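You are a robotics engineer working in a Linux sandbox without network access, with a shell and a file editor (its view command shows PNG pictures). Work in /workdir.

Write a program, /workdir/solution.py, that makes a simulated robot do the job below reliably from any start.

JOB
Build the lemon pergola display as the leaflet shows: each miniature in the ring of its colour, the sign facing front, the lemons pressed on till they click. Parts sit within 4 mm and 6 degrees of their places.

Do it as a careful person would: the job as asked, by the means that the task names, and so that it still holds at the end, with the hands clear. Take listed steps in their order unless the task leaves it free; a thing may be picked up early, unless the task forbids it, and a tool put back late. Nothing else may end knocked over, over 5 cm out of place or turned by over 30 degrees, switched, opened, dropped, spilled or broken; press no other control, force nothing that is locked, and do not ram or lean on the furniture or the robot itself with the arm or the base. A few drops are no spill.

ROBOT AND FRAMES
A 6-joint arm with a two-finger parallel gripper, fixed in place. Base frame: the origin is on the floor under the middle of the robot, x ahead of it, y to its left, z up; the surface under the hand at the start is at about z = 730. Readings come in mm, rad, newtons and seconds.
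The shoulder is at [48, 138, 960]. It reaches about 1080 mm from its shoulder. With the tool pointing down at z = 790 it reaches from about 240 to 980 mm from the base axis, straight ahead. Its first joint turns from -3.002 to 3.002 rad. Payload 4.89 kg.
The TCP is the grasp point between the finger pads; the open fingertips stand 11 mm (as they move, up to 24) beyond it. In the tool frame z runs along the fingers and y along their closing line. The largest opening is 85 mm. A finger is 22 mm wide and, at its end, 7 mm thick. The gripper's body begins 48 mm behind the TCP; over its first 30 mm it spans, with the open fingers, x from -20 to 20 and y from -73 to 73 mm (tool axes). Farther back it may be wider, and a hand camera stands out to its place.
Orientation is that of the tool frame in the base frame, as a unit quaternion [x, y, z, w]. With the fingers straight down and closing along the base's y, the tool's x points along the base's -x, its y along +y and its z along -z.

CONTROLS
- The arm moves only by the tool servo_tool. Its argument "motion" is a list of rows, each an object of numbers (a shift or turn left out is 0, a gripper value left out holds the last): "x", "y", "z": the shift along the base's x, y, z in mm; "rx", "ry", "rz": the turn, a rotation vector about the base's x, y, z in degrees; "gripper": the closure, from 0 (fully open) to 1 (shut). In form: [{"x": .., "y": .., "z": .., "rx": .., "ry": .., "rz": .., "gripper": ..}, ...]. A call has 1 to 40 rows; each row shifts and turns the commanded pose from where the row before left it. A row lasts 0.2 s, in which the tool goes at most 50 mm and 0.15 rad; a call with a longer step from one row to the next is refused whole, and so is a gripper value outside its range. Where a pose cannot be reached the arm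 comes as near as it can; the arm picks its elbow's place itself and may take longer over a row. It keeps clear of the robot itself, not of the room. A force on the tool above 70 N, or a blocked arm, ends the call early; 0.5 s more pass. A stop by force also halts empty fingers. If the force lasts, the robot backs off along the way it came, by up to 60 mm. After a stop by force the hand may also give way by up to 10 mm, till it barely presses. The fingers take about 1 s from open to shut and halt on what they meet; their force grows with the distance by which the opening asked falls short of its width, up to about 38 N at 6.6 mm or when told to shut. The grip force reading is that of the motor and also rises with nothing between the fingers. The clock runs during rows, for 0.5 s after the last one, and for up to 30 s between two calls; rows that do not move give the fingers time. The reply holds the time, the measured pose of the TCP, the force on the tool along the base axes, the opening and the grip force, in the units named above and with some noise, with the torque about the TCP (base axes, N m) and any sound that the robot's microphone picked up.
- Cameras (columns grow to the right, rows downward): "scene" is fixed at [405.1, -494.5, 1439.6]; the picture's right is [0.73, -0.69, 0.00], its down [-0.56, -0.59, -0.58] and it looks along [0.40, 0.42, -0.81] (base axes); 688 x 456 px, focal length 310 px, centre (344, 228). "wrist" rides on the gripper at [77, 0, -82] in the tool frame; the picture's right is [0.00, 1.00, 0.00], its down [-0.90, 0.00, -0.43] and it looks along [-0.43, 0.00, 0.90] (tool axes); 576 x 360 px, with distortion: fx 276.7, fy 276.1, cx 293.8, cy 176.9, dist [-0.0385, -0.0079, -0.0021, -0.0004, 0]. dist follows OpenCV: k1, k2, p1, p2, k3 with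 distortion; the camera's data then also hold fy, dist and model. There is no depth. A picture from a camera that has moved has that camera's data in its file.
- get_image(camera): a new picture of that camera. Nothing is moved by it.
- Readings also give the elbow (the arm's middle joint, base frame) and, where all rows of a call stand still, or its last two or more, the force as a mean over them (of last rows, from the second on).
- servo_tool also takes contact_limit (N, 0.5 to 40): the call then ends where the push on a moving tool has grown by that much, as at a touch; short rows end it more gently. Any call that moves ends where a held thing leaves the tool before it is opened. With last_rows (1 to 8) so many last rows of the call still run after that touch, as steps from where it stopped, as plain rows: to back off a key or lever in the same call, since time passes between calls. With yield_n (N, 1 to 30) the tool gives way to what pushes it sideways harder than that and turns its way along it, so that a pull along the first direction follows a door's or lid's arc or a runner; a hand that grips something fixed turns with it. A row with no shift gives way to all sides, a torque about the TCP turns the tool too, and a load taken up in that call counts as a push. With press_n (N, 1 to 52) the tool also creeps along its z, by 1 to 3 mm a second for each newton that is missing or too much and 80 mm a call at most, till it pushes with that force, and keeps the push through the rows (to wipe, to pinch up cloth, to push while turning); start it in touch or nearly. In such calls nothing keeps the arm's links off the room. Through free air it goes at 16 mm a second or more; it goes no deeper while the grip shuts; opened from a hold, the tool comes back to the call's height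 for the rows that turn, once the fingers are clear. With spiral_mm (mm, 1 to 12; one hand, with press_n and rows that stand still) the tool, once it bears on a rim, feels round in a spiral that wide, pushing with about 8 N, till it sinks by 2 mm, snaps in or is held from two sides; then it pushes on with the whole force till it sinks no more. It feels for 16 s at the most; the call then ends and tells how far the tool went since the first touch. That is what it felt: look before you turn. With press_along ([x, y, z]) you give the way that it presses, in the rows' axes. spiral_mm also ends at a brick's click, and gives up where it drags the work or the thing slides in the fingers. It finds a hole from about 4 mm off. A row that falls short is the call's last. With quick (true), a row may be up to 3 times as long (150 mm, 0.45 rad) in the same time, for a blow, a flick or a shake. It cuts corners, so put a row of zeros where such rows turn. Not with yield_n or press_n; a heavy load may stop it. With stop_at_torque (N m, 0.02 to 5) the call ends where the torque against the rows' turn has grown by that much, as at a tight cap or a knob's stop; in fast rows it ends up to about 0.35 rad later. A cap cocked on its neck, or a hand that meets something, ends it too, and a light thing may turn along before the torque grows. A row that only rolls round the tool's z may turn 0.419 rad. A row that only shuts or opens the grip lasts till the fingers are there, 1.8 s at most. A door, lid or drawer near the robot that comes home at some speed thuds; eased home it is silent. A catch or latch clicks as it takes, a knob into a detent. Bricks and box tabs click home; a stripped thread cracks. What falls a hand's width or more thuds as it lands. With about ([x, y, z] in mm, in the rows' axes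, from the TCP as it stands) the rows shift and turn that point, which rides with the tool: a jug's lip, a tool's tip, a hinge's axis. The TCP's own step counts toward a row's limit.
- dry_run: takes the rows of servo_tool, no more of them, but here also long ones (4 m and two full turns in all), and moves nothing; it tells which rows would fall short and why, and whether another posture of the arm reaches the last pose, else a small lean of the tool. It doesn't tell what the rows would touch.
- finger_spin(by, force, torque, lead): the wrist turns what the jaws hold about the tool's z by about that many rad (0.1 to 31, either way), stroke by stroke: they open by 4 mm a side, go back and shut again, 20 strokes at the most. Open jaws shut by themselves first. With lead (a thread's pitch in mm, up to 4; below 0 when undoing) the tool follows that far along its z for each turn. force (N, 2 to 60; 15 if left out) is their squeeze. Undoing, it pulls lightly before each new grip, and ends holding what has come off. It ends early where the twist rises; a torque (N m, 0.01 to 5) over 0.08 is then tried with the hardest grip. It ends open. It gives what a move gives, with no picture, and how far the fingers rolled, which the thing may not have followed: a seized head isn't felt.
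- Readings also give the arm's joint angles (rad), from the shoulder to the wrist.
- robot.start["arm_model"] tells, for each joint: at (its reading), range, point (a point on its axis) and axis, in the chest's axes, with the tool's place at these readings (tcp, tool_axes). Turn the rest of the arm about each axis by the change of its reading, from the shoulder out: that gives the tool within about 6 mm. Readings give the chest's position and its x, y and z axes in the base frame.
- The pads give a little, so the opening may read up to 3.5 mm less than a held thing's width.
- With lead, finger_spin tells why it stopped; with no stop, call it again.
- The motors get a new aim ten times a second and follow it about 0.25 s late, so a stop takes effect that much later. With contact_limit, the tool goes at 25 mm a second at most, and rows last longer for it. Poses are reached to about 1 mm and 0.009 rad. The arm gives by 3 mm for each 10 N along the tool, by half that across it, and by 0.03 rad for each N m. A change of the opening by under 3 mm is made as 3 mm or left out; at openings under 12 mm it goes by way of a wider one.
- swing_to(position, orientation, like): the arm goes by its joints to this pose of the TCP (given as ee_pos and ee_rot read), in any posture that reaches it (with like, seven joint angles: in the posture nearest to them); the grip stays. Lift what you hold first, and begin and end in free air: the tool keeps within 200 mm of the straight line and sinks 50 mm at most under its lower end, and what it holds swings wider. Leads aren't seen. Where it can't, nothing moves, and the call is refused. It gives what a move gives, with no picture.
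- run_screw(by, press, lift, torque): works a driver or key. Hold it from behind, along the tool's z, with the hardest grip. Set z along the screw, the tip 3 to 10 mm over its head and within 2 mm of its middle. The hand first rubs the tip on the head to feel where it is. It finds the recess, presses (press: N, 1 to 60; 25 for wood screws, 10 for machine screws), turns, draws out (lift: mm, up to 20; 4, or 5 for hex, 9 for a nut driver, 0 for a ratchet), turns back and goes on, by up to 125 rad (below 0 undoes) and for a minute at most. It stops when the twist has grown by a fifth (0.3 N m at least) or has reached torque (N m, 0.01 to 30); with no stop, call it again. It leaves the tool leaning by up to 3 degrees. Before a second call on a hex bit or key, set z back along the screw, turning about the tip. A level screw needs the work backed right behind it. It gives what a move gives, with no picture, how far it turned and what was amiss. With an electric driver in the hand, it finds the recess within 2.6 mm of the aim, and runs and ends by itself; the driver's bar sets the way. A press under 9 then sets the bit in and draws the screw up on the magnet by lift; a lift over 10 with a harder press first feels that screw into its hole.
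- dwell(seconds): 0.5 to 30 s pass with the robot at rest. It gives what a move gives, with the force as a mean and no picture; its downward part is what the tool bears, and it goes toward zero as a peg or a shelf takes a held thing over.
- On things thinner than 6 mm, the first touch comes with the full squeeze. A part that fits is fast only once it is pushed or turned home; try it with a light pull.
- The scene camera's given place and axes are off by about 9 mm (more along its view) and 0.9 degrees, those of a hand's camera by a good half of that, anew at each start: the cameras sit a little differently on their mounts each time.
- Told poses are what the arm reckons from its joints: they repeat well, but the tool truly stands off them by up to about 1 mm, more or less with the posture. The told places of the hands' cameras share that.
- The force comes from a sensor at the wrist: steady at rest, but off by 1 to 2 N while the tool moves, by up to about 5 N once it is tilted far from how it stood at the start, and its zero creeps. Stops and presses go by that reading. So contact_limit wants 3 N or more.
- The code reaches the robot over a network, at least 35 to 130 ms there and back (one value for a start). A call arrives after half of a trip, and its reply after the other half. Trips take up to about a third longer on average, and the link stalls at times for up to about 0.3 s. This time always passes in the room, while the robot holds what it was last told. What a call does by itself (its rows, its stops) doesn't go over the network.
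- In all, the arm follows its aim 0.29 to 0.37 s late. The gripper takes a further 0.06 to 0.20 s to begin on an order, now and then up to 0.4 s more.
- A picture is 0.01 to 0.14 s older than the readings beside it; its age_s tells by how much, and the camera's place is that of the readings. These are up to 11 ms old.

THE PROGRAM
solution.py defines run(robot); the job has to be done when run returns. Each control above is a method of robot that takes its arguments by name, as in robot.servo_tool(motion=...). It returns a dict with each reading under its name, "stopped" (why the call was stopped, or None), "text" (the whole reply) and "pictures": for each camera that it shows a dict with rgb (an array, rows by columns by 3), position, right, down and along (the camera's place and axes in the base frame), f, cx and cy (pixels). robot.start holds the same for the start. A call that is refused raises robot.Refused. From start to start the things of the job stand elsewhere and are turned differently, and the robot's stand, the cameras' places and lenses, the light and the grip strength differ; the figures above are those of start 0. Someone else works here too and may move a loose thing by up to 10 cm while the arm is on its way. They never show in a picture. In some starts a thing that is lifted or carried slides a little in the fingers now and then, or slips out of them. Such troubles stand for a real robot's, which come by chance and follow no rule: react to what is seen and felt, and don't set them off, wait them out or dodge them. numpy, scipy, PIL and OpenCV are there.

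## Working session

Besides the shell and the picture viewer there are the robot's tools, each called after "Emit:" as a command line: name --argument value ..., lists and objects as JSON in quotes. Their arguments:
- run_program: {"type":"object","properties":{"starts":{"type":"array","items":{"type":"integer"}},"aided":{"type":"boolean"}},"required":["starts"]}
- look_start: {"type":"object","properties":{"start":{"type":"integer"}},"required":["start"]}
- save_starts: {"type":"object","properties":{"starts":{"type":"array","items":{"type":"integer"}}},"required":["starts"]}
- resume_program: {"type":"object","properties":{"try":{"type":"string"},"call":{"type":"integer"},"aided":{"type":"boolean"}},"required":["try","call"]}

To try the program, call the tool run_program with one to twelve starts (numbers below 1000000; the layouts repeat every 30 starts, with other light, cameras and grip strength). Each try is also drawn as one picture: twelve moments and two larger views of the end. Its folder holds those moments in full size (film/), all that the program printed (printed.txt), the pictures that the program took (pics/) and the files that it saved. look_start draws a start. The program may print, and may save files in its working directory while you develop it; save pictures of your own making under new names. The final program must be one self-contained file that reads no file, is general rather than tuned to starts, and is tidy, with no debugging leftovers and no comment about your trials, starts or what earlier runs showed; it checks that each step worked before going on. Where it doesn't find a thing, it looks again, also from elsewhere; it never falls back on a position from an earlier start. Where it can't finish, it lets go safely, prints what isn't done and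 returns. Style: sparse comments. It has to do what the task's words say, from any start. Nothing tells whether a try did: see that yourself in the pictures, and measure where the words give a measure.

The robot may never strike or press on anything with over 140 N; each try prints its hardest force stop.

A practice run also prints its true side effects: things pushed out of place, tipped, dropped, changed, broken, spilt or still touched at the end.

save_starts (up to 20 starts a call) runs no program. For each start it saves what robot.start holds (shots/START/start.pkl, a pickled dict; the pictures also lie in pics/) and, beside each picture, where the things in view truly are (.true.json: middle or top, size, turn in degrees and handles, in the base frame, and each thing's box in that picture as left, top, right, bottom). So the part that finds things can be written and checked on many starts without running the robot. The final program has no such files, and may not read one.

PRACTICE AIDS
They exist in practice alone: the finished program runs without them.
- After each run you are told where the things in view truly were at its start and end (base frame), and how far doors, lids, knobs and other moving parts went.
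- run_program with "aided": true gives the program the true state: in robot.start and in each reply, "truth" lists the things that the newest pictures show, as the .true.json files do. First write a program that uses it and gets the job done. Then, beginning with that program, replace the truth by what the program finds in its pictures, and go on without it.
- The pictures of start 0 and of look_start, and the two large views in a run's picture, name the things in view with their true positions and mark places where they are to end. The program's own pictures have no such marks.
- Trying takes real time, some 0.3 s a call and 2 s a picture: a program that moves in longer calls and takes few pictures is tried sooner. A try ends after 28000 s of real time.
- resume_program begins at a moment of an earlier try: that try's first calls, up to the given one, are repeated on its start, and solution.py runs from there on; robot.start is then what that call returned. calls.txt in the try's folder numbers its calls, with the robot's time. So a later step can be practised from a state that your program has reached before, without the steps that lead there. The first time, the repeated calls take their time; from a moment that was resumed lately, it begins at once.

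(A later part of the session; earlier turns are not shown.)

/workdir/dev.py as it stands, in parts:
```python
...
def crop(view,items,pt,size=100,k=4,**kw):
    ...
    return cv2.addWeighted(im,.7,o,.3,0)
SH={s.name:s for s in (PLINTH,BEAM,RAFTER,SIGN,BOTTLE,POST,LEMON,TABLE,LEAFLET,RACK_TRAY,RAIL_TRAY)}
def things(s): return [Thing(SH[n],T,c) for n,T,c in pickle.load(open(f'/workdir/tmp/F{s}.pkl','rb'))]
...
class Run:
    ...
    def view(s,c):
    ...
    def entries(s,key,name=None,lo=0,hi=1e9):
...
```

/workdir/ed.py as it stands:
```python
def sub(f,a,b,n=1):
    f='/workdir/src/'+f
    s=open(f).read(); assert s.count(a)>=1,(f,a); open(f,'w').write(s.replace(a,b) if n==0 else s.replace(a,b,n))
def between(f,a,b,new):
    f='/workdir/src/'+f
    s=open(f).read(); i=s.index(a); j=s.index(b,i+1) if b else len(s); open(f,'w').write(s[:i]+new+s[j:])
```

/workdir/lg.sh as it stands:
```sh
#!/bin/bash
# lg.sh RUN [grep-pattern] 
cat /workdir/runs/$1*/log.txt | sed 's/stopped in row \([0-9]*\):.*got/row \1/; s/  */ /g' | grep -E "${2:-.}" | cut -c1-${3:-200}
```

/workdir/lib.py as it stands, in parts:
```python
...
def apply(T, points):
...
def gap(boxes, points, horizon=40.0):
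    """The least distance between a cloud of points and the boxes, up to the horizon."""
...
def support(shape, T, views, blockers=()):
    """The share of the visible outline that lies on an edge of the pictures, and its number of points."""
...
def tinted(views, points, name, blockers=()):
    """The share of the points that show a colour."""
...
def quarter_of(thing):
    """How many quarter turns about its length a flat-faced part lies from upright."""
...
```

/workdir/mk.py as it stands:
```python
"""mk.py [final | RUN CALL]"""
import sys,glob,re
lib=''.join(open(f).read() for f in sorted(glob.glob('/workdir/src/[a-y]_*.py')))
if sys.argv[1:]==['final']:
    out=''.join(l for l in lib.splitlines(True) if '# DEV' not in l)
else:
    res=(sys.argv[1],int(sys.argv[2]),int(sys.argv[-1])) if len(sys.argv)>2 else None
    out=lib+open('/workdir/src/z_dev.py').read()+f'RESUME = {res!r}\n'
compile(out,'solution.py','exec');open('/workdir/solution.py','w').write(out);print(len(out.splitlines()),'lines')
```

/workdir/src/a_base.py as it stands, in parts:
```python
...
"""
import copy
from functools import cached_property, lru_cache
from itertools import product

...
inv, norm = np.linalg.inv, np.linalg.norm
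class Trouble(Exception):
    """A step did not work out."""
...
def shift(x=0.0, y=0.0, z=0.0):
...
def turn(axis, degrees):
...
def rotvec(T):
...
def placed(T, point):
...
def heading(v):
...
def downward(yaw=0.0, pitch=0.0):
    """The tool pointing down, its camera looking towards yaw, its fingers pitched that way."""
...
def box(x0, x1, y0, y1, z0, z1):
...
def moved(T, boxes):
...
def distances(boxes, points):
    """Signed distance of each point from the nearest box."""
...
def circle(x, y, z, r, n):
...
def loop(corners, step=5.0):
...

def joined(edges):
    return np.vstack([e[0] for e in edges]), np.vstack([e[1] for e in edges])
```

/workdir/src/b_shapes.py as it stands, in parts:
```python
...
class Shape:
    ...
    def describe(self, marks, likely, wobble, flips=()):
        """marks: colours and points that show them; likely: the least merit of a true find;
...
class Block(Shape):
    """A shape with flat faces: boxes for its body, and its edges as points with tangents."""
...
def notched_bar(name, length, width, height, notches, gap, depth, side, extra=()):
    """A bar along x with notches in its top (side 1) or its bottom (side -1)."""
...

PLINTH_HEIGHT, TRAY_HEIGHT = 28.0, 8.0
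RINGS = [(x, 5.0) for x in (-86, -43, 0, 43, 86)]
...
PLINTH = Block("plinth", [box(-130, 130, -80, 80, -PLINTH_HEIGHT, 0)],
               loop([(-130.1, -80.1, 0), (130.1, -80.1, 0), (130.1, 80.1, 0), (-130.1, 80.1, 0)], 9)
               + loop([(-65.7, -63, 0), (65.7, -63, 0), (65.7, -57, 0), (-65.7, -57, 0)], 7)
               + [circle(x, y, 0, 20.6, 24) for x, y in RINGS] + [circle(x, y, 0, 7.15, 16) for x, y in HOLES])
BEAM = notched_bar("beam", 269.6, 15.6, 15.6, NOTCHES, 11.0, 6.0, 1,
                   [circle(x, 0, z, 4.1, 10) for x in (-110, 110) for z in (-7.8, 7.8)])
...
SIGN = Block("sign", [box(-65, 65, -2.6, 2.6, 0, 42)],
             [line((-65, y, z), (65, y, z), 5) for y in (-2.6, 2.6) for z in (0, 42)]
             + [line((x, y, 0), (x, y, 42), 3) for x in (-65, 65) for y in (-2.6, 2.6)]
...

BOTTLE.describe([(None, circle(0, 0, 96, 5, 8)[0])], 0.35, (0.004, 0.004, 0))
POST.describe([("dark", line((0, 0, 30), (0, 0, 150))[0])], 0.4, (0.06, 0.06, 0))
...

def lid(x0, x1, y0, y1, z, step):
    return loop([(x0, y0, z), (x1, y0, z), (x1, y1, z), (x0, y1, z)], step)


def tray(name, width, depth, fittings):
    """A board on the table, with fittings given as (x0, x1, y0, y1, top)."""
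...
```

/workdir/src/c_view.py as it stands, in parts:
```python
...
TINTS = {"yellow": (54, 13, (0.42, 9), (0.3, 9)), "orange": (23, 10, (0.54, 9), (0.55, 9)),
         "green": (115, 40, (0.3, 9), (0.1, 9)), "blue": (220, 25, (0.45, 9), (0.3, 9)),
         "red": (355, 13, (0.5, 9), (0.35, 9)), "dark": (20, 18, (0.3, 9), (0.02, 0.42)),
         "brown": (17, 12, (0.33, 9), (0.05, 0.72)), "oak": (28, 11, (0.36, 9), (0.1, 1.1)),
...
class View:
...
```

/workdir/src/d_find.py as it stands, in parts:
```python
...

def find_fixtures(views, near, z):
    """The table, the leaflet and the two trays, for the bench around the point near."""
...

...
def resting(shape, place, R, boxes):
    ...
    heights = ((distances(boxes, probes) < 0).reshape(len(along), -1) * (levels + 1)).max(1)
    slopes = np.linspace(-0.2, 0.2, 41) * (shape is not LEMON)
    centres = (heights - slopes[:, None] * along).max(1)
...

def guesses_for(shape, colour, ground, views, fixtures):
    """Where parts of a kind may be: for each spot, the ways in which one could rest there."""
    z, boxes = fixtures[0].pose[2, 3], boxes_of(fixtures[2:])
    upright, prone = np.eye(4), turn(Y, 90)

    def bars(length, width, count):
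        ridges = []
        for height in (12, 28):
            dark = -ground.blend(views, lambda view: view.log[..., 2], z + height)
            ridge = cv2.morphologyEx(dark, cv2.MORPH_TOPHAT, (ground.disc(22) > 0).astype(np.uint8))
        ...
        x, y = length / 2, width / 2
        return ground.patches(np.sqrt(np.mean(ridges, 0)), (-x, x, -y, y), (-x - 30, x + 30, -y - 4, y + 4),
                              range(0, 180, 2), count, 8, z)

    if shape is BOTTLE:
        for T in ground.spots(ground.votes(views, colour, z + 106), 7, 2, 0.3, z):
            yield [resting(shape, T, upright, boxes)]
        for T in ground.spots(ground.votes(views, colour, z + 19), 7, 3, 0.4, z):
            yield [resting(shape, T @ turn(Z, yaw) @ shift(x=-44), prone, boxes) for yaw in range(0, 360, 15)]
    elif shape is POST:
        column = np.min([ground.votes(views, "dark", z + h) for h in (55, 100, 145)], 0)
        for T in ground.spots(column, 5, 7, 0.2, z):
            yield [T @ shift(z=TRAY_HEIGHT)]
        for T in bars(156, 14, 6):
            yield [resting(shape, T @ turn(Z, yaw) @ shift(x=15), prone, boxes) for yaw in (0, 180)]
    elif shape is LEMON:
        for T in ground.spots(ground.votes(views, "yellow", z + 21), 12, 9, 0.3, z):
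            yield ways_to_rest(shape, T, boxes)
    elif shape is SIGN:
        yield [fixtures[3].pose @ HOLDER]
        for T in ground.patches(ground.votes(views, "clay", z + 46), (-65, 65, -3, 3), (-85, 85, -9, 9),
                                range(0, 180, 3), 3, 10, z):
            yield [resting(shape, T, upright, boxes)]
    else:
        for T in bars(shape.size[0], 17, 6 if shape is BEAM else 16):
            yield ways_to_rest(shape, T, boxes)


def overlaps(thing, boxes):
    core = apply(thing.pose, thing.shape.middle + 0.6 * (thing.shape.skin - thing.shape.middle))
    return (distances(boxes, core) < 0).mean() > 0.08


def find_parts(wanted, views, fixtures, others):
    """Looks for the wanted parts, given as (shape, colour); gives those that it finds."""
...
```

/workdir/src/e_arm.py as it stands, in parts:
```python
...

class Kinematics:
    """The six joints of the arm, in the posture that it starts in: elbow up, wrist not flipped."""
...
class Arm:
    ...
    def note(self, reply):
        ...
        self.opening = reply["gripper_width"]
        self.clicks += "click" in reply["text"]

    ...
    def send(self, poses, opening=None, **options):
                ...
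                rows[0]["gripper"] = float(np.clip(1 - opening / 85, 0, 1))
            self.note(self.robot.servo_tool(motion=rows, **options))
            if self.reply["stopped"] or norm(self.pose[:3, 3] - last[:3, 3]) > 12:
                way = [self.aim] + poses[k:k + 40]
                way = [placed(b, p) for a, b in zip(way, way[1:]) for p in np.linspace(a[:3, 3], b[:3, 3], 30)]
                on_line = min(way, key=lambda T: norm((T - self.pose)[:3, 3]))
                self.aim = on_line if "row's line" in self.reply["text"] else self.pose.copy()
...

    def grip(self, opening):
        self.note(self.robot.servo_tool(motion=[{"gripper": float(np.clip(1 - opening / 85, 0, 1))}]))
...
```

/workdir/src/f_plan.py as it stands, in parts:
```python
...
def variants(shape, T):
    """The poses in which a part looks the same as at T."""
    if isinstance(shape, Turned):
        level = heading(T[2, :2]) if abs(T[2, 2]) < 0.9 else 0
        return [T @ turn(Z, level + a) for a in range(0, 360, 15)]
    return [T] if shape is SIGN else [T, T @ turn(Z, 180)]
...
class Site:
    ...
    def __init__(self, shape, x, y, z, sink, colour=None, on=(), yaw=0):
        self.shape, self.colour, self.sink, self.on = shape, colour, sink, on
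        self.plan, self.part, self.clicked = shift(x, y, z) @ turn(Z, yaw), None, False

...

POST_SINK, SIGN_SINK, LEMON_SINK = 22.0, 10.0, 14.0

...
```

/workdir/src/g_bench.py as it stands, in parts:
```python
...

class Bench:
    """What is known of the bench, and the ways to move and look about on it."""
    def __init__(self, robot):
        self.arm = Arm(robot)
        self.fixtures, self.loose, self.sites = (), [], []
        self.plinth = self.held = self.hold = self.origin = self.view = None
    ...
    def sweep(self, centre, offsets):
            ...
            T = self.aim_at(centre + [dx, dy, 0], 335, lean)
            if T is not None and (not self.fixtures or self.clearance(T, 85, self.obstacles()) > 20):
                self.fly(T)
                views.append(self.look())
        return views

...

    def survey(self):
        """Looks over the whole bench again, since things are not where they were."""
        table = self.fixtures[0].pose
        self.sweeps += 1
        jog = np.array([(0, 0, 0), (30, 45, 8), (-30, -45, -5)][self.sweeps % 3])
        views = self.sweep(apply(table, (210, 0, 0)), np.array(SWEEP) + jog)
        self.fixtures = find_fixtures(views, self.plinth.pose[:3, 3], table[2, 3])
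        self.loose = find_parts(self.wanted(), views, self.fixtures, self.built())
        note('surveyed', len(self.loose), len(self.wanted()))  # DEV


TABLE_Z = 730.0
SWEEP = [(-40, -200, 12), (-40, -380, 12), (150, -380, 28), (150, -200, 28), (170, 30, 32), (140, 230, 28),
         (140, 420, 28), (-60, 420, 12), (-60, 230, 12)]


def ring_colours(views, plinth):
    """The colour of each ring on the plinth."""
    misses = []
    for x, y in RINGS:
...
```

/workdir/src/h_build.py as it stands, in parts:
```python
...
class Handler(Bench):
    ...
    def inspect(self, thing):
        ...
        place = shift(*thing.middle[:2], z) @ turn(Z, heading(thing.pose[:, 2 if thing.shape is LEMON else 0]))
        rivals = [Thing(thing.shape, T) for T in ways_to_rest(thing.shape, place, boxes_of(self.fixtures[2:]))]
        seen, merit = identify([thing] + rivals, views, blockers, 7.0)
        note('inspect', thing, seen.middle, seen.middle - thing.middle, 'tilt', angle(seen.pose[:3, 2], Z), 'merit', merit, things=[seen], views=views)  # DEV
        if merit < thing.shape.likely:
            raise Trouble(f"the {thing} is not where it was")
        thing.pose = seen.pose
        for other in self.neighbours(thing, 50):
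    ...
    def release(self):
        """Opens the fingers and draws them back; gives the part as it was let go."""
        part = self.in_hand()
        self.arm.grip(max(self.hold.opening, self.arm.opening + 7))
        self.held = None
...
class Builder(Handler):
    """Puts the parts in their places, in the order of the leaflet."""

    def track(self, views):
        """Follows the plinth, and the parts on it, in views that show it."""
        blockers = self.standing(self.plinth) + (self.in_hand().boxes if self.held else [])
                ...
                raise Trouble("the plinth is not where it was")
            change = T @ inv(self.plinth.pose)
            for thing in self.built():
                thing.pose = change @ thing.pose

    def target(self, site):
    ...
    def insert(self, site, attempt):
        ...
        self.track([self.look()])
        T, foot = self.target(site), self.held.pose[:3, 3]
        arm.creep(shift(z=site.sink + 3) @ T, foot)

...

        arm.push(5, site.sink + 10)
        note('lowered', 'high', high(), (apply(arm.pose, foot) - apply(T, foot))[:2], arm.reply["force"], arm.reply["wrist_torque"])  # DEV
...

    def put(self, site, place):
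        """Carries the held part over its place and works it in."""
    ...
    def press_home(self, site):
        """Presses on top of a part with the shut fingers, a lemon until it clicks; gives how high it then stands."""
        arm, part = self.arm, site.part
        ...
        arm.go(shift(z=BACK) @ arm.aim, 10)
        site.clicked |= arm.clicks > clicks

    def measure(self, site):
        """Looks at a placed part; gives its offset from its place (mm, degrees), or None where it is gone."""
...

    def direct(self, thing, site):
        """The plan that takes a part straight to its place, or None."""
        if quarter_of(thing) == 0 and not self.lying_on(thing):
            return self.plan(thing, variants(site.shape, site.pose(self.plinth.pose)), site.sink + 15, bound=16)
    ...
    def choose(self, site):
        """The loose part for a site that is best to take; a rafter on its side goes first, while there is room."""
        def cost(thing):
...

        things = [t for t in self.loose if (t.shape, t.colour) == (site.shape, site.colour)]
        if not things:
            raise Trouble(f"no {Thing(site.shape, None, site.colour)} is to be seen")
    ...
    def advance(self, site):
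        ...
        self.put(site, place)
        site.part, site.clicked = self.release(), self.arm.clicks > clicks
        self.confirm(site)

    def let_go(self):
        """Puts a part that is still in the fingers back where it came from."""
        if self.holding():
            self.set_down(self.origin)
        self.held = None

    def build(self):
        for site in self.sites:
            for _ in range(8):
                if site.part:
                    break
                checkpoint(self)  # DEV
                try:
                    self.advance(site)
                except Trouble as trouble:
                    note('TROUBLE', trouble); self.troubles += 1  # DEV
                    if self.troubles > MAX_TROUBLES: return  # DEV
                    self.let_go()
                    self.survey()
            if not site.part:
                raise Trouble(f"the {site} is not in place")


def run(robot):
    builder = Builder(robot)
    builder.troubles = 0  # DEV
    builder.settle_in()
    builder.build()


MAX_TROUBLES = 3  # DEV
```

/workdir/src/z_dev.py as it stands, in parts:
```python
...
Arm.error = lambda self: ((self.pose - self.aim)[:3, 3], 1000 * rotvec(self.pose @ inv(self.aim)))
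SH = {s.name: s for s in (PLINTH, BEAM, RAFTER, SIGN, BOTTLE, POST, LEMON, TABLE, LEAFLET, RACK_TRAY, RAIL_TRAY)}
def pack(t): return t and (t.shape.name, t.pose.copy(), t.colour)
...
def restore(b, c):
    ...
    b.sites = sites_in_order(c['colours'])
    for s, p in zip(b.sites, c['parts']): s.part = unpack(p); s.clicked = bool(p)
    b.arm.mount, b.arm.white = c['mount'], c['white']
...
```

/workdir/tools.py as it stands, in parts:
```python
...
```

View /workdir/runs/018_start9/film.png

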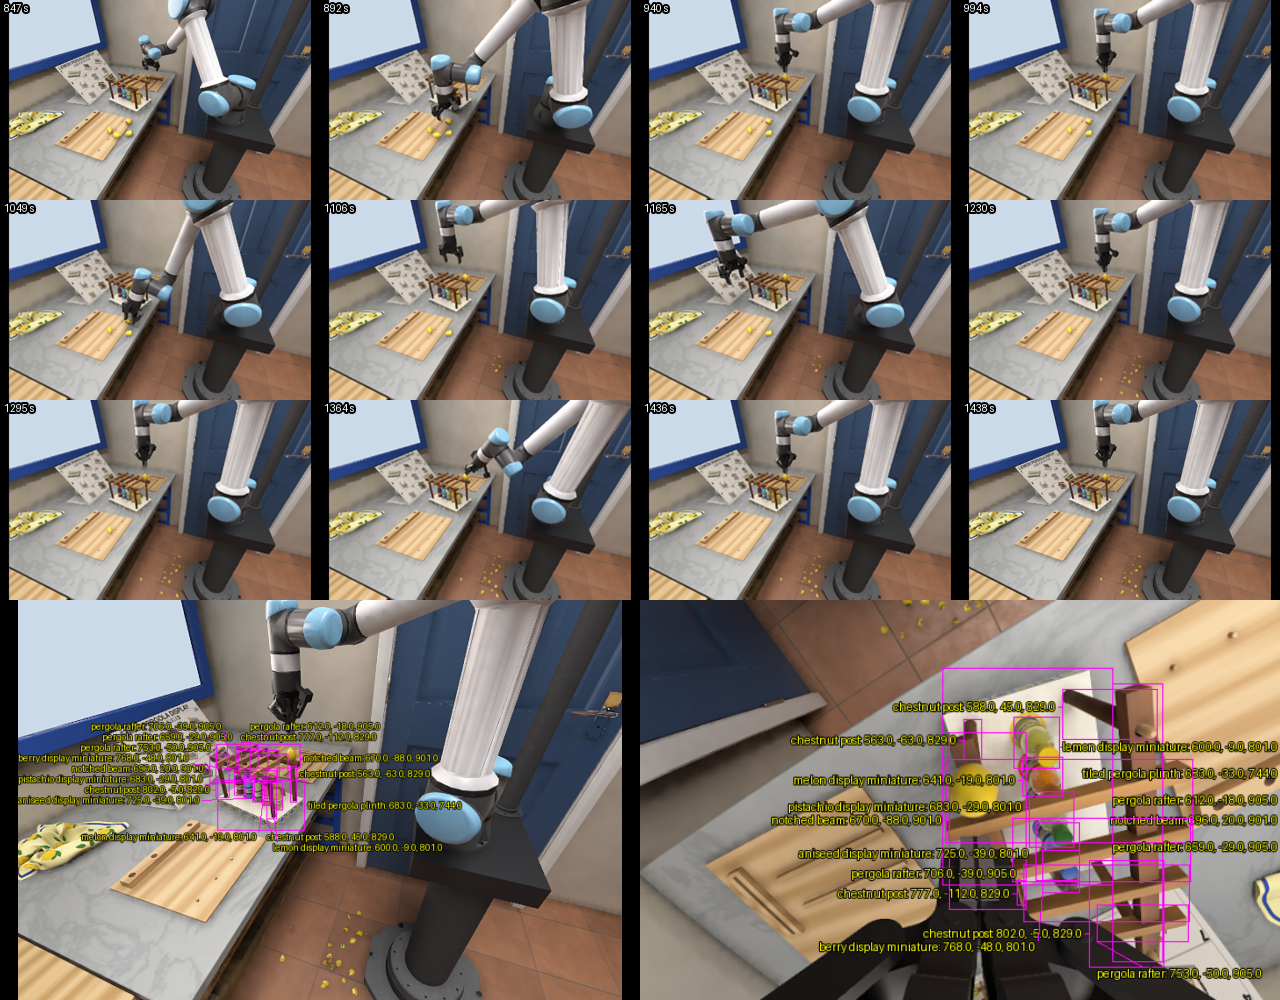

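```bash
cd /workdir && cat runs/01[3458]*/log.txt | grep -E ' inspect | hover | measure ' | awk '{k=$3" "($3=="hover"?p:$4); if($3=="inspect")p=$4; a[k]=a[k]" "$NF} END{for(k in a)print k":"a[k]}' | sort; ./lg.sh 013 | grep -B8 -A1 -m1 TROUBLE | cut -c1-220; python3 - <<'E'
from dev import *
r=Run('015')
ims=[]
for text,ths,vs in r.entries('inspect','miniature'):
    t=ths[0];print(text[:60],[round(support(t.shape,t.pose,[v])[0],2) for v in vs],[round(tinted([v],apply(t.pose,t.shape.marks[0][1]),t.colour),2) for v in vs])
    if t.colour in('red','blue'): ims+=[crop(v,[(t.shape,t.pose)],t.middle,150,2) for v in vs]
cv2.imwrite('tmp/a.png',np.hstack(ims)[...,::-1])
E
```

```text
hover beam: 0.68 0.69
hover blue: 0.65
hover green: 0.64
hover lemon: 0.41 0.50 0.59 0.56
hover orange: 0.56
hover post: 0.81 0.81 0.78 0.77 0.77 0.80 0.81 0.71
hover rafter: 0.61 0.58 0.71 0.77
hover red: 0.61
hover sign: 0.75 0.67
hover yellow: 0.54
inspect beam: 0.75 0.75 0.72
inspect blue: 0.58
inspect green: 0.61
inspect lemon: 0.61 0.56 0.52 0.56
inspect orange: 0.50
inspect post: 0.60 0.81 0.02 0.77 0.80 0.79 0.80 0.80 0.75
inspect rafter: 0.74 0.75 0.76 0.73
inspect red: 0.35
inspect sign: 0.80 0.84
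inspect yellow: 0.58
measure beam: 0.80 0.83
measure blue: 0.66
measure green: 0.63
measure lemon: 0.48 0.59 0.61 0.59 0.59 0.59 0.37 0.61 0.61 0.53 0.63 0.61
measure orange: 0.64
measure post: 0.82 0.76 0.81 0.79 0.77 0.83 0.76
measure rafter: 0.87 0.84 0.84 0.84
measure red: 0.63
measure sign: 0.96 0.90
measure yellow: 0.59
 215 360.7 measure post [-0.3 0.7 0.9] 0.54 merit 0.82
 215 360.7 --- checkpoint 7 cpu 6.35
 219 368.0 inspect post [820.1 323.9 831.7] [0.6 0.2 0.1] tilt 0.02 merit 0.81
 219 368.0 plan 0.02 tilts 0.02 0.00 open 28 [-0.0 0.0 145.8]
 222 371.9 hover [0.0 -0.0 -0.0] merit 0.81
 224 377.5 shut 13.50 [0.2 0.0 0.2] [0.5 -1.2 1.3]
 226 383.7 SOUND heard: thud
 226 383.7 STOP stopped in row 17: the held thing left the tool; the commanded pose is now the measured one [0.1 -0.8 -0.4]
 226 383.7 TROUBLE the arm was stopped on its way (stopped in row 17: the held thing left the tool; the commanded pose is now the measured one)
  33   62.6 inspect yellow miniature [716.2 210.2 788.9] [0. [np.float64(0.51), np.float64(0.62)] [np.float64(1.0), np.float64(0.93)]
  59  106.7 inspect orange miniature [713.3 381.1 788.3] [-0 [np.float64(0.55), np.float64(0.49)] [np.float64(1.0), np.float64(1.0)]
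  80  142.8 inspect green miniature [716.8 153.5 789.5] [-0. [np.float64(0.58), np.float64(0.64)] [np.float64(1.0), np.float64(0.89)]
 104  184.5 inspect blue miniature [714.8 267.4 789.3] [-0.4 [np.float64(0.62), np.float64(0.64)] [np.float64(1.0), np.float64(0.41)]
 128  228.3 inspect red miniature [713.8 324.3 789.4] [-0.2  [np.float64(0.56), np.float64(0.67)] [np.float64(1.0), np.float64(0.06)]
```

View /workdir/tmp/a.png

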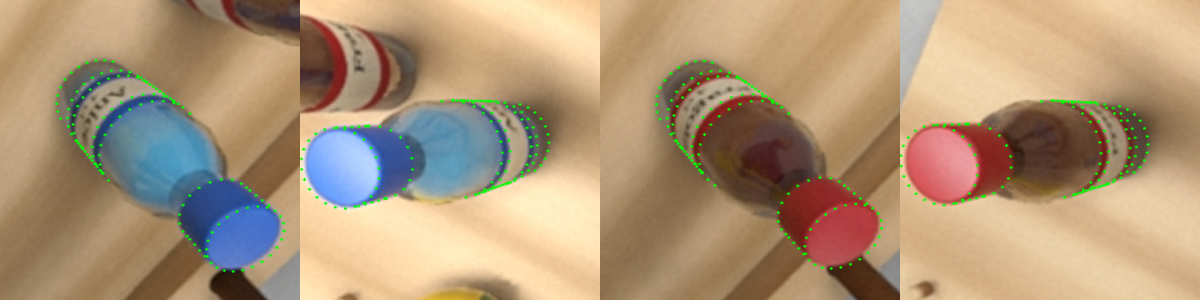

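```bash
cd /workdir && cp -r src src_bak1 && python3 - <<'E'
from ed import *
sub('b_shapes.py','BOTTLE.describe([(None, circle(0, 0, 96, 5, 8)[0])], 0.35,','BOTTLE.describe([(None, circle(0, 0, 93, 6, 8)[0])], 0.33,')
sub('c_view.py','"blue": (220, 25, (0.45, 9), (0.3, 9))','"blue": (220, 25, (0.38, 9), (0.3, 9))')
sub('c_view.py','"red": (355, 13, (0.5, 9), (0.35, 9))','"red": (354, 13, (0.4, 9), (0.35, 9))')
sub('f_plan.py','22.0, 10.0, 14.0','22.0, 10.0, 12.7')
sub('b_shapes.py','''BEAM = notched_bar("beam"''','''DISPLAY = Block("display", [box(-135, 135, -85, 85, 0, 195)], lid(-135, 135, -85, 85, 195, 30))
BEAM = notched_bar("beam"''')
sub('b_shapes.py','''def lid(x0, x1, y0, y1, z, step):
    return loop([(x0, y0, z), (x1, y0, z), (x1, y1, z), (x0, y1, z)], step)


''','')
sub('a_base.py','''def joined(edges):''','''def lid(x0, x1, y0, y1, z, step):
    return loop([(x0, y0, z), (x1, y0, z), (x1, y1, z), (x0, y1, z)], step)


def joined(edges):''')
sub('b_shapes.py','PLINTH_HEIGHT, TRAY_HEIGHT = 28.0, 8.0','TABLE_Z, PLINTH_HEIGHT, TRAY_HEIGHT = 730.0, 28.0, 8.0')

# arm
sub('e_arm.py','''        self.clicks += "click" in reply["text"]''','''        heard = " ".join(row for row in reply["text"].splitlines() if row.startswith("heard"))
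        self.clicks += "snap" in heard or "click" in heard''')
sub('e_arm.py','''    def grip(self, opening):''','''    def ease(self):
        """Takes a lasting downward push off the tool."""
        if self.reply["force"][2] > 7:
            self.go(shift(z=(self.reply["force"][2] - 2) * GIVE) @ self.aim, 3)

    def grip(self, opening):''')
sub('e_arm.py','''class Kinematics:''','''GIVE = 0.35  # mm for each newton


class Kinematics:''')

# finder
sub('d_find.py','''def find_fixtures(views, near, z):''','''def find_plinth_again(views, plinth, blockers):
    """The pose of a plinth that may have been shifted, with parts on it; blockers are given in its frame."""
    ground = Ground(plinth[:2, 3] - 330, plinth[:2, 3] + 330, 3.0)
    pale, yaw = ground.blend(views, lambda view: view.log.min(2), plinth[2, 3]), round(heading(plinth[:, 0]))
    seeds = ground.patches(pale, (-130, 130, -80, 80), (-145, 145, -95, 95), range(yaw - 44, yaw + 45, 2), 3, 20, plinth[2, 3])
    fits = [fit(PLINTH, T, nearest_views(views, PLINTH, T), (8, 8, 0.3, 0, 0, 0.04), 10, moved(T, blockers))
            for T in [plinth] + seeds]
    T, merit = max(fits, key=lambda f: f[1])
    if merit < 0.4:
        raise Trouble("the plinth is not to be seen")
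    return T


def find_fixtures(views, near, z):''')
sub('d_find.py','''    slopes = np.linspace(-0.2, 0.2, 41) * (shape is not LEMON)''','''    slopes = np.linspace(-0.3, 0.3, 61) * (shape is not LEMON)''')
sub('d_find.py','''def guesses_for(shape, colour, ground, views, fixtures):
    """Where parts of a kind may be: for each spot, the ways in which one could rest there."""
    z, boxes = fixtures[0].pose[2, 3], boxes_of(fixtures[2:])
    upright, prone = np.eye(4), turn(Y, 90)

    def bars(length, width, count):
        ridges = []
        for height in (12, 28):
''','''def guesses_for(shape, colour, ground, views, fixtures, plinth, raised):
    """Where parts of a kind may be: for each spot, the ways in which one could rest there.

    raised is how far above the usual heights to look.
    """
    table_z, boxes = fixtures[0].pose[2, 3], boxes_of([*fixtures[2:], plinth])
    z, upright, prone = table_z + raised, np.eye(4), turn(Y, 90)

    def bars(length, width, count):
        ridges = []
        for height in (12, 28 - raised / 2):
''')
between('d_find.py','''        return ground.patches(np.sqrt(np.mean(ridges, 0))''','''def overlaps''','''        return ground.patches(np.sqrt(np.mean(ridges, 0)), (-x, x, -y, y), (-x - 30, x + 30, -y - 4, y + 4),
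                              range(0, 180, 2), count, 8, table_z)

    def spots(tint, heights, radius, count, least):
        return ground.spots(np.min([ground.votes(views, tint, z + h) for h in heights], 0), radius, count, least, table_z)

    if shape is BOTTLE:
        for T in spots(colour, [106], 7, 2, 0.3):
            yield [resting(shape, T, upright, boxes)]
        for T in spots(colour, [19], 7, 3, 0.4):
            yield [resting(shape, T @ turn(Z, yaw) @ shift(x=-44), prone, boxes) for yaw in range(0, 360, 15)]
    elif shape is POST:
        for T in spots("dark", [55, 100, 145], 5, 7, 0.2):
            yield [T @ shift(z=TRAY_HEIGHT)]
        for T in bars(156, 14, 8):
            yield [resting(shape, T @ turn(Z, yaw) @ shift(x=15), prone, boxes) for yaw in (0, 180)]
    elif shape is LEMON:
        for T in spots("yellow", [21], 12, 9, 0.3):
            yield ways_to_rest(shape, T, boxes)
    elif shape is SIGN:
        yield [fixtures[3].pose @ HOLDER]
        for T in ground.patches(ground.votes(views, "clay", z + 46), (-65, 65, -3, 3), (-85, 85, -9, 9),
                                range(0, 180, 3), 3, 10, table_z):
            yield [resting(shape, T, upright, boxes)]
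    else:
        for T in bars(shape.size[0], 17, 6 if shape is BEAM else 16):
            yield ways_to_rest(shape, T, boxes)


''')
between('d_find.py','def find_parts(',None,'''def find_parts(wanted, views, fixtures, built, earlier=(), misses=()):
    """Looks for the wanted parts, given as (shape, colour); gives those that it finds.

    earlier: where parts were seen before; misses: finds that a near look did not bear out.
    """
    table = fixtures[0].pose[:3, 3]
    ground = Ground(table[:2] - [30, 600], table[:2] + [640, 600], 2.0)
    candidates, known = [], boxes_of(built)
    for shape, colour in dict.fromkeys(wanted):
        count = wanted.count((shape, colour))
        for poses in chain(([t.pose] for t in earlier if (t.shape, t.colour) == (shape, colour)),
                           *(guesses_for(shape, colour, ground, views, fixtures, built[0], up) for up in (0, 22))):
            if not count:
                break
            if distances(known, apply(poses[0], shape.middle)[None])[0] > 1:
                near = nearest_views(views, shape, poses[0], 4, known)
                thing, merit = identify([Thing(shape, T, colour) for T in poses], near, known, 9.0)
                failed = sum(t.shape is shape and norm(t.middle - thing.middle) < 15 for t in misses)
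                thing.merit = merit  # DEV
                if merit > shape.likely - 0.08:
                    candidates.append((merit - shape.likely - 0.15 * failed, thing))
                if merit > shape.likely + 0.2 and not failed and not overlaps(thing, known):
                    known, count = known + thing.boxes, count - 1
    found, wanted = [], list(wanted)
    for margin, thing in sorted(candidates, key=lambda c: -c[0]):
        if (thing.shape, thing.colour) in wanted and not overlaps(thing, boxes_of([*fixtures, *built, *found])):
            found.append(thing)
            wanted.remove((thing.shape, thing.colour))
    return found
''')
sub('a_base.py','from itertools import product','from itertools import chain, product')

# bench
sub('g_bench.py','''class Bench:''','''# Spots to look at from high above, counted from the plinth, and how far to lean.
SWEEP = [(-40, -200, 12), (-40, -370, 12), (150, -380, 28), (150, -200, 28), (170, 30, 32), (140, 230, 28),
         (140, 420, 28), (-60, 420, 12), (-60, 230, 12)]


class Bench:''')
between('g_bench.py','TABLE_Z = 730.0','def ring_colours','')
sub('g_bench.py','self.fixtures, self.loose, self.sites = (), [], []','self.fixtures, self.loose, self.sites, self.misses = (), [], [], []')
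between('g_bench.py','    def survey(self):','def ring_colours','''    def survey(self):
        """Looks over the whole bench again, since things are not where they were."""
        table, old = self.fixtures[0].pose, self.plinth.pose
        self.sweeps += 1
        jog = np.array([(0, 0, 0), (30, 45, 8), (-30, -25, -5)][self.sweeps % 3])
        views = self.sweep(apply(table, (190, 0, 0)), np.array([(0, 0, 8), (0, -90, 16)] + SWEEP + [(0, 90, 16)]) + jog)
        self.shift_display(find_plinth_again(views, old, moved(inv(old), boxes_of(self.built()[1:]))))
        with suppress(Trouble):
            self.fixtures = find_fixtures(views, self.plinth.pose[:3, 3], table[2, 3])
        self.loose = find_parts(self.wanted(), views, self.fixtures, self.built(), self.loose, self.misses)
        note('surveyed', len(self.loose), len(self.wanted()), (self.plinth.pose - old)[:3, 3], things=self.loose, views=views)  # DEV

    def shift_display(self, plinth):
        change = plinth @ inv(self.plinth.pose)
        for thing in self.built():
            thing.pose = change @ thing.pose


''')
sub('g_bench.py','''            if T is not None and (not self.fixtures or self.clearance(T, 85, self.obstacles()) > 20):
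                self.fly(T)
                views.append(self.look())
        return views''','''            if T is not None and (not self.fixtures or self.clearance(T, 85, self.obstacles()) > 20):
                self.fly(T)
                views.append(self.look())
        return views''')
sub('a_base.py','import copy\n','import copy\nfrom contextlib import suppress\n')

# handling
sub('h_build.py','''        rivals = [Thing(thing.shape, T) for T in ways_to_rest(thing.shape, place, boxes_of(self.fixtures[2:]))]''',
'''        under = boxes_of([*self.fixtures[2:], self.plinth])
        rivals = [Thing(thing.shape, T) for T in ways_to_rest(thing.shape, place, under)]''')
sub('h_build.py','''        if merit < thing.shape.likely:
            raise''','''        if merit < thing.shape.likely:
            self.misses.append(copy.copy(thing))
            raise''')
sub('h_build.py','''        part = self.in_hand()
        self.arm.grip(max(''','''        self.arm.ease()
        part = self.in_hand()
        self.arm.grip(max(''')
sub('h_build.py','''            change = T @ inv(self.plinth.pose)
            for thing in self.built():
                thing.pose = change @ thing.pose
''','''            self.shift_display(T)
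''')
between('h_build.py','''        arm.push(5, site.sink + 10)''','''    def put(self''','''        def seated():
            return arm.clicks > clicks if shape is LEMON else high() < (2.5 if shape is BOTTLE else 3.5)

        arm.push(5, site.sink + 10)
        note('lowered', 'high', high(), (apply(arm.pose, foot) - apply(T, foot))[:2], arm.reply["force"], arm.reply["wrist_torque"])  # DEV
        if not seated() and isinstance(shape, Turned):
            arm.push(11, high() + 10)
            note('pushed', 'high', high(), (apply(arm.pose, foot) - apply(T, foot))[:2], arm.reply["force"], arm.reply["wrist_torque"])  # DEV
        if attempt >= 2 and high() > site.sink - 2:
            arm.send([arm.aim] * 3, press_n=10, press_along=[0, 0, -1], spiral_mm=1 + attempt)
            note('spiral', 'high', high(), (apply(arm.pose, foot) - apply(T, foot))[:2], arm.reply["force"], arm.reply["text"][-300:])  # DEV
            arm.resync()
        if not seated() and high() < site.sink - 2 and (isinstance(shape, Turned) or attempt >= 2):
            arm.push(18 if shape is LEMON else 30, high() + 17)
            note('pushed hard', 'high', high(), (apply(arm.pose, foot) - apply(T, foot))[:2], arm.reply["force"], arm.reply["wrist_torque"])  # DEV
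        if shape is LEMON and not seated() and high() < 6:
            # It may be let go for a harder press only if it really is on the pin.
            self.sight()
            return norm(self.in_hand().pose[:3, 3] - apply(T, foot) - 2 * Z) < 4.5
        return seated()

''')
sub('h_build.py','''        T, foot = self.target(site), self.held.pose[:3, 3]
        arm.creep(shift(z=site.sink + 3) @ T, foot)''','''        T, foot, clicks = self.target(site), self.held.pose[:3, 3].copy(), arm.clicks
        arm.creep(shift(z=site.sink + 3) @ T, foot)''')
between('h_build.py','''    def measure(self, site):''','''    def direct(self''','''    def judge(self, site, views):
        """What the views tell of a placed part: it is "good", "high", "astray" or "gone"; None where they are unclear."""
        part, shape = site.part, site.shape
        nominal, blockers = self.plinth.pose @ site.plan, self.standing(part)
        guesses = [part.pose] + [shift(z=z) @ site.pose(self.plinth.pose) for z in (0, site.sink / 2)]
        fits = [refit(Thing(shape, T, part.colour), views, blockers, 3.0) for T in guesses]
        merit, seen = max(((merit_of(seen, views, blockers), seen) for seen in fits), key=lambda f: f[0])
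        T = nearest_variant(shape, seen.pose, nominal)
        off = seen.middle - apply(nominal, shape.middle)
        askew = np.degrees(norm(rotvec(T @ inv(nearest_variant(shape, nominal, T)))))
        note('measure', part, inv(self.plinth.pose)[:3, :3] @ off, askew, 'merit', merit, things=[seen], views=views)  # DEV
        if merit < shape.likely:
            shown = np.mean([view.sees(apply(part.pose, shape.marks[0][1]), blockers) for view in views])
            return "gone" if merit < 0.2 and shown > 0.4 else None
        part.pose = T
        if site.clicked or (abs(off[2]) < 2.8 and norm(off[:2]) < (5 if site.on else 3) and askew < 4.5):
            return "good"
        return "high" if shape is LEMON or (off[2] > 2 and norm(off[:2]) < 3 and askew < 4.5) else "astray"

    def confirm(self, site):
        """Checks that the part sits in its place, and presses it home where it stands high."""
        views, verdict = [self.look()], None
        for _ in range(3):
            views.append(self.look_at(site.part, views))
            self.track(views[-2:])
            verdict = self.judge(site, views[-2:])
            if site.shape is LEMON and not site.clicked and verdict != "gone":
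                verdict = "high"
            if verdict == "high":
                self.press_home(site)
                views = [self.look()]
            elif verdict:
                break
        if verdict in ("astray", "gone") and not any(site in other.on for other in self.sites if other.part):
            self.loose.append(site.part)
            site.part, site.clicked = None, False
        site.doubtful = verdict != "good"
        if verdict == "gone":
            raise Trouble(f"the {site} has fallen")

    def review(self):
        """Looks at the whole display from three sides, and near by at each part that does not seem right."""
        views = []
        for _ in range(3):
            views.append(self.look_at(Thing(DISPLAY, self.plinth.pose), views, 270))
        self.track(views)
        for site in self.sites:
            if self.judge(site, views) not in ("good", None):
                self.confirm(site)

''')
sub('f_plan.py','''        self.plan, self.part, self.clicked = shift(x, y, z) @ turn(Z, yaw), None, False''','''        self.plan, self.part = shift(x, y, z) @ turn(Z, yaw), None
        self.clicked = self.doubtful = False''')
sub('h_build.py','''        if isinstance(shape, Turned):
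            return self.free_places(thing, placed(thing.pose, 0))
''','''        if isinstance(shape, Turned):
            return self.free_places(thing, np.eye(4) if shape is BOTTLE else placed(thing.pose, 0))
''')
between('h_build.py','''    def let_go(self):''',None,'''    def let_go(self):
        """Puts a part that is still in the fingers back where it came from, or else on a bare spot."""
        if self.holding():
            for goal in [self.origin] + self.free_places(self.held, placed(self.origin, 0))[:12]:
                with suppress(Trouble):
                    return self.set_down(goal)
            if self.holding():
                self.arm.push(4, 400)
                self.loose.append(self.release())
        self.held = None

    def build(self):
        """Works until all sites are filled and looked over, or one step has failed too often."""
        tries, lost = Counter(), False
        while True:
            site = next((site for site in self.sites if not site.part), None)
            tries[site] += 1
            if tries[site] > (10 if site else 3):
                return
            try:
                if lost:
                    self.let_go()
                    self.survey()
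                    lost = False
                checkpoint(self)  # DEV
                if site:
                    self.advance(site)
                else:
                    self.review()
                    if not self.wanted():
                        return
            except Trouble as trouble:
                note('TROUBLE', trouble); self.troubles += 1  # DEV
                if self.troubles > MAX_TROUBLES: return  # DEV
                self.trouble, lost = trouble, True

    def stand_back(self):
        with suppress(Trouble):
            self.let_go()
            self.travel(placed(downward(), apply(self.fixtures[0].pose, (20, 60, 330))), 85)


def run(robot):
    builder = Builder(robot)
    builder.troubles = 0  # DEV
    try:
        builder.settle_in()
    except Trouble as trouble:
        print(f"Nothing is built: {trouble}.")
        return
    builder.build()
    builder.stand_back()
    for site in builder.sites:
        if not site.part or site.doubtful:
            print(f"Not done: the {site} {'may not sit right' if site.part else 'is missing'}.")
    print(f"The work stopped because {builder.trouble}." if builder.wanted() else "All parts are placed.")


MAX_TROUBLES = 4  # DEV
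''')
sub('h_build.py','''    """Puts the parts in their places, in the order of the leaflet."""
''','''    """Puts the parts in their places, in the order of the leaflet."""

    trouble = "a part would not stay in its place"
''')
sub('a_base.py','from contextlib import','from collections import Counter\nfrom contextlib import')
sub('e_arm.py','''            self.note(self.robot.servo_tool(motion=rows, **options))
''','''            try:
                self.note(self.robot.servo_tool(motion=rows, **options))
            except self.robot.Refused as refusal:
                raise Trouble(f"a move was refused ({refusal})") from refusal
''')
sub('z_dev.py',"s.clicked = bool(p)","s.clicked = bool(p) and s.shape is LEMON")
sub('dev.py' if 0 else 'z_dev.py',"RACK_TRAY, RAIL_TRAY)}","RACK_TRAY, RAIL_TRAY, DISPLAY)}")
E
cat t7.py; cat par.sh; nproc
```

```text
from dev import *
import sys,lib
lib.DEBUG=len(sys.argv)>2
WANT=[(BOTTLE,c) for c in COLOURS]+[(POST,None)]*4+[(SIGN,None)]+[(BEAM,None)]*2+[(LEMON,None)]*4+[(RAFTER,None)]*4
for s in eval(sys.argv[1]):
    t0=time.time();vs,P,tr=survey(s)
    fx=find_fixtures(vs,P[:3,3],730.)
    F=find_parts(WANT,vs,fx,[Thing(PLINTH,P)])
    out=f'{s} n={len(F)} {time.time()-t0:.0f}s ';last=None
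    for f in sorted(F,key=lambda f:f.shape.name):
        t=min(tr,key=lambda t:norm(t['centre']-f.middle));d=norm(t['centre']-f.middle)
        if f.shape is not last: out+=' |'+f.shape.name[:3];last=f.shape
        out+=f' {f.merit:.2f}'
        if f.shape in(LEMON,SIGN): out+=f'(z{f.middle[2]:.0f},{angle(f.pose[:3,2],Z):.0f})'
        else: 
            if d>2 or abs(angle(f.pose[:3,2],Z)-t['tilt'])>3: out+=f"(d{d:.0f},{angle(f.pose[:3,2],Z):.0f}/{t['tilt']})"
    print(out,flush=True)
    pickle.dump([(f.shape.name,f.pose,f.colour) for f in list(fx)+F],open(f'tmp/F{s}.pkl','wb'))
export OMP_NUM_THREADS=1 OPENBLAS_NUM_THREADS=1
python3 -c "import dev"
python3 $1 "$2" $4 > tmp/o1 2>&1 & (sleep 1; python3 $1 "$3" $4 >tmp/o2 2>&1); wait; cat tmp/o1 tmp/o2
2
```

```bash
cd /workdir && python3 - <<'E'
from ed import *
sub('h_build.py','''        things = [t for t in self.loose if (t.shape, t.colour) == (site.shape, site.colour)]
        if not things:''','''        room = np.vstack([apply(shift(z=z) @ site.pose(self.plinth.pose), site.shape.skin) for z in (0, 15, 30)])
        things = ([t for t in self.loose if gap(t.boxes, room) < 1]
                  or [t for t in self.loose if (t.shape, t.colour) == (site.shape, site.colour)])
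        if not things:''')
sub('h_build.py','''        """The loose part for a site that is best to take; a rafter on its side goes first, while there is room."""''',
'''        """The loose part to take next: one that lies in the site's way, or else the handiest one for it.

        A rafter on its side goes first, while there is room to right it.
        """''')
sub('h_build.py','''        if quarter_of(thing) == 0 and not self.lying_on(thing):''','''        if (thing.shape, thing.colour, quarter_of(thing)) == (site.shape, site.colour, 0) and not self.lying_on(thing):''')
sub('h_build.py','''site.part, site.clicked = self.release(), self.arm.clicks > clicks''','''site.part, site.clicked = self.release(), site.shape is LEMON and self.arm.clicks > clicks''')
sub('h_build.py','''        site.clicked |= arm.clicks > clicks''','''        site.clicked = part.shape is LEMON and arm.clicks > clicks''')
sub('h_build.py','''part; gives how high it then stands."""''' if 0 else '''a lemon until it clicks; gives how high it then stands."""''','''a lemon until it clicks."""''')
E
sed -i 's/^lib.DEBUG.*//' t7.py; sed -i 's/RACK_TRAY,RAIL_TRAY)}/RACK_TRAY,RAIL_TRAY,DISPLAY)}/' dev.py; bash par.sh t7.py "range(5)" "range(5,10)"; python3 mk.py 015_start9 439 463
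```

```text
0 n=20 41s  |bea 0.74 0.69 |lem 0.60(z754,83) 0.53(z746,96) 0.52(z754,86) 0.48(z754,78) |min 0.58 0.56(d3,0/0) 0.54 0.54 0.49 |pos 0.71 0.68 0.67 0.67 |raf 0.70 0.64 0.62 0.58 |sig 0.40(z761,1)
1 n=20 50s  |bea 0.77 0.74 |lem 0.63(z753,80) 0.58(z744,102) 0.56(z748,89) 0.53(z748,62) |min 0.61 0.54 0.51 0.50 0.46 |pos 0.71 0.69 0.69 0.68 |raf 0.67 0.65 0.61 0.58 |sig 0.53(z753,1)
2 n=20 35s  |bea 0.77 0.77 |lem 0.65(z754,82) 0.62(z746,99) 0.60(z753,81) 0.50(z760,4) |min 0.65 0.59 0.57 0.57 0.52 |pos 0.75 0.70 0.70 0.70 |raf 0.72 0.67 0.67 0.66 |sig 0.51(z756,1)
3 n=19 24s  |bea 0.78 0.73 |lem 0.66(z744,98) 0.65(z754,81) 0.61(z753,87) 0.58(z753,82) |min 0.67 0.60 0.59 0.57 0.57 |pos 0.73 0.72 0.72 0.71 |raf 0.79 0.72 0.71 0.70
4 n=20 51s  |bea 0.76 0.49(d2,100/32) |lem 0.58(z753,84) 0.58(z753,87) 0.56(z753,87) 0.54(z744,103) |min 0.63 0.57 0.56 0.54 0.51 |pos 0.73 0.73 0.72 0.70 |raf 0.70 0.67 0.66 0.62 |sig 0.37(z755,1)
5 n=20 37s  |bea 0.78 0.76 |lem 0.65(z754,83) 0.63(z749,88) 0.54(z753,85) 0.45(z745,89) |min 0.63 0.58 0.57 0.57 0.49 |pos 0.73 0.67 0.66 0.45 |raf 0.73 0.71 0.65 0.63 |sig 0.58(z755,0)
6 n=20 24s  |bea 0.75 0.75 |lem 0.65(z753,82) 0.57(z753,83) 0.46(z746,96) 0.40(z760,2) |min 0.65 0.61 0.60 0.58 0.54 |pos 0.77 0.74 0.72 0.71 |raf 0.77 0.70 0.69 0.68 |sig 0.59(z754,1)
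7 n=20 30s  |bea 0.83 0.76 |lem 0.71(z755,81) 0.55(z745,106) 0.52(z753,87) 0.49(z744,94) |min 0.67 0.64 0.64 0.63 0.56 |pos 0.73 0.71 0.70 0.67 |raf 0.78 0.76 0.75 0.36(d16,13/5) |sig 0.64(z758,2)
8 n=20 23s  |bea 0.84 0.74 |lem 0.70(z752,84) 0.70(z752,86) 0.61(z753,87) 0.49(z751,77) |min 0.72 0.70 0.66 0.64 0.62 |pos 0.77 0.77 0.76 0.75 |raf 0.78 0.78 0.68 0.68 |sig 0.35(z751,1)
9 n=20 37s  |bea 0.79 0.76 |lem 0.61(z752,84) 0.60(z754,81) 0.57(z745,100) 0.55(z753,100) |min 0.65 0.62 0.58 0.58 0.53 |pos 0.74 0.71 0.71 0.69 |raf 0.73 0.72 0.70 0.63 |sig 0.41(z752,1)
1900 lines
```

Emit:
resume_program --try "015_start9" --call 463

```text
start 9: the program ran to its end; ended at 1169 s after 200 calls; force stops 0; side effects: none; picture: runs/019_start9/film.png
truly, at the start (base frame, mm): tiled pergola plinth middle [683.0, -33.0, 744.0], turned -13.0 degrees; chestnut post middle [809.0, 371.0, 831.0], turned -89.0 degrees; chestnut post middle [810.0, 303.0, 831.0], turned -89.0 degrees; chestnut post middle [811.0, 235.0, 831.0], turned -89.0 degrees; chestnut post middle [812.0, 167.0, 831.0], turned -89.0 degrees; notched beam middle [898.0, -309.0, 738.0], turned 89.0 degrees; notched beam middle [795.0, -379.0, 754.0], turned -93.0 degrees; pergola rafter middle [658.0, -257.0, 754.0], turned -93.0 degrees; pergola rafter middle [623.0, -301.0, 754.0], turned -96.0 degrees; pergola rafter middle [653.0, -357.0, 754.0], turned -93.0 degrees; pergola rafter middle [651.0, -407.0, 754.0], turned -93.0 degrees; lemon display miniature middle [716.0, 210.0, 789.0], turned -76.0 degrees; melon display miniature middle [713.0, 381.0, 789.0], turned -109.0 degrees; pistachio display miniature middle [717.0, 153.0, 789.0], turned -65.0 degrees; aniseed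 display miniature middle [715.0, 267.0, 789.0], turned -87.0 degrees; berry display miniature middle [714.0, 324.0, 789.0], turned -98.0 degrees
truly, at the end (base frame, mm): tiled pergola plinth middle [683.0, -33.0, 744.0], turned -13.0 degrees; chestnut post middle [777.0, -112.0, 829.0], turned -118.0 degrees; chestnut post middle [562.0, -61.0, 829.0], turned -132.0 degrees; chestnut post middle [802.0, -5.0, 829.0], turned -118.0 degrees; chestnut post middle [588.0, 46.0, 829.0], turned -88.0 degrees; notched beam middle [696.0, 21.0, 901.0], turned 167.0 degrees; notched beam middle [670.0, -87.0, 901.0], turned -13.0 degrees; pergola rafter middle [613.0, -17.0, 905.0], turned 167.0 degrees; pergola rafter middle [660.0, -28.0, 905.0], turned 167.0 degrees; pergola rafter middle [707.0, -38.0, 905.0], turned 167.0 degrees; pergola rafter middle [752.0, -50.0, 905.0], turned 167.0 degrees; lemon display miniature middle [600.0, -8.0, 801.0], turned -104.0 degrees; melon display miniature middle [641.0, -18.0, 801.0], turned -138.0 degrees; pistachio display miniature middle [683.0, -29.0, 801.0], turned -78.0 degrees; aniseed display miniature middle [725.0, -39.0, 801.0], turned -116.0 degrees; berry display miniature middle [768.0, -48.0, 801.0], turned -126.0 degrees
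All parts are placed.
calls 663 cpu 22
```

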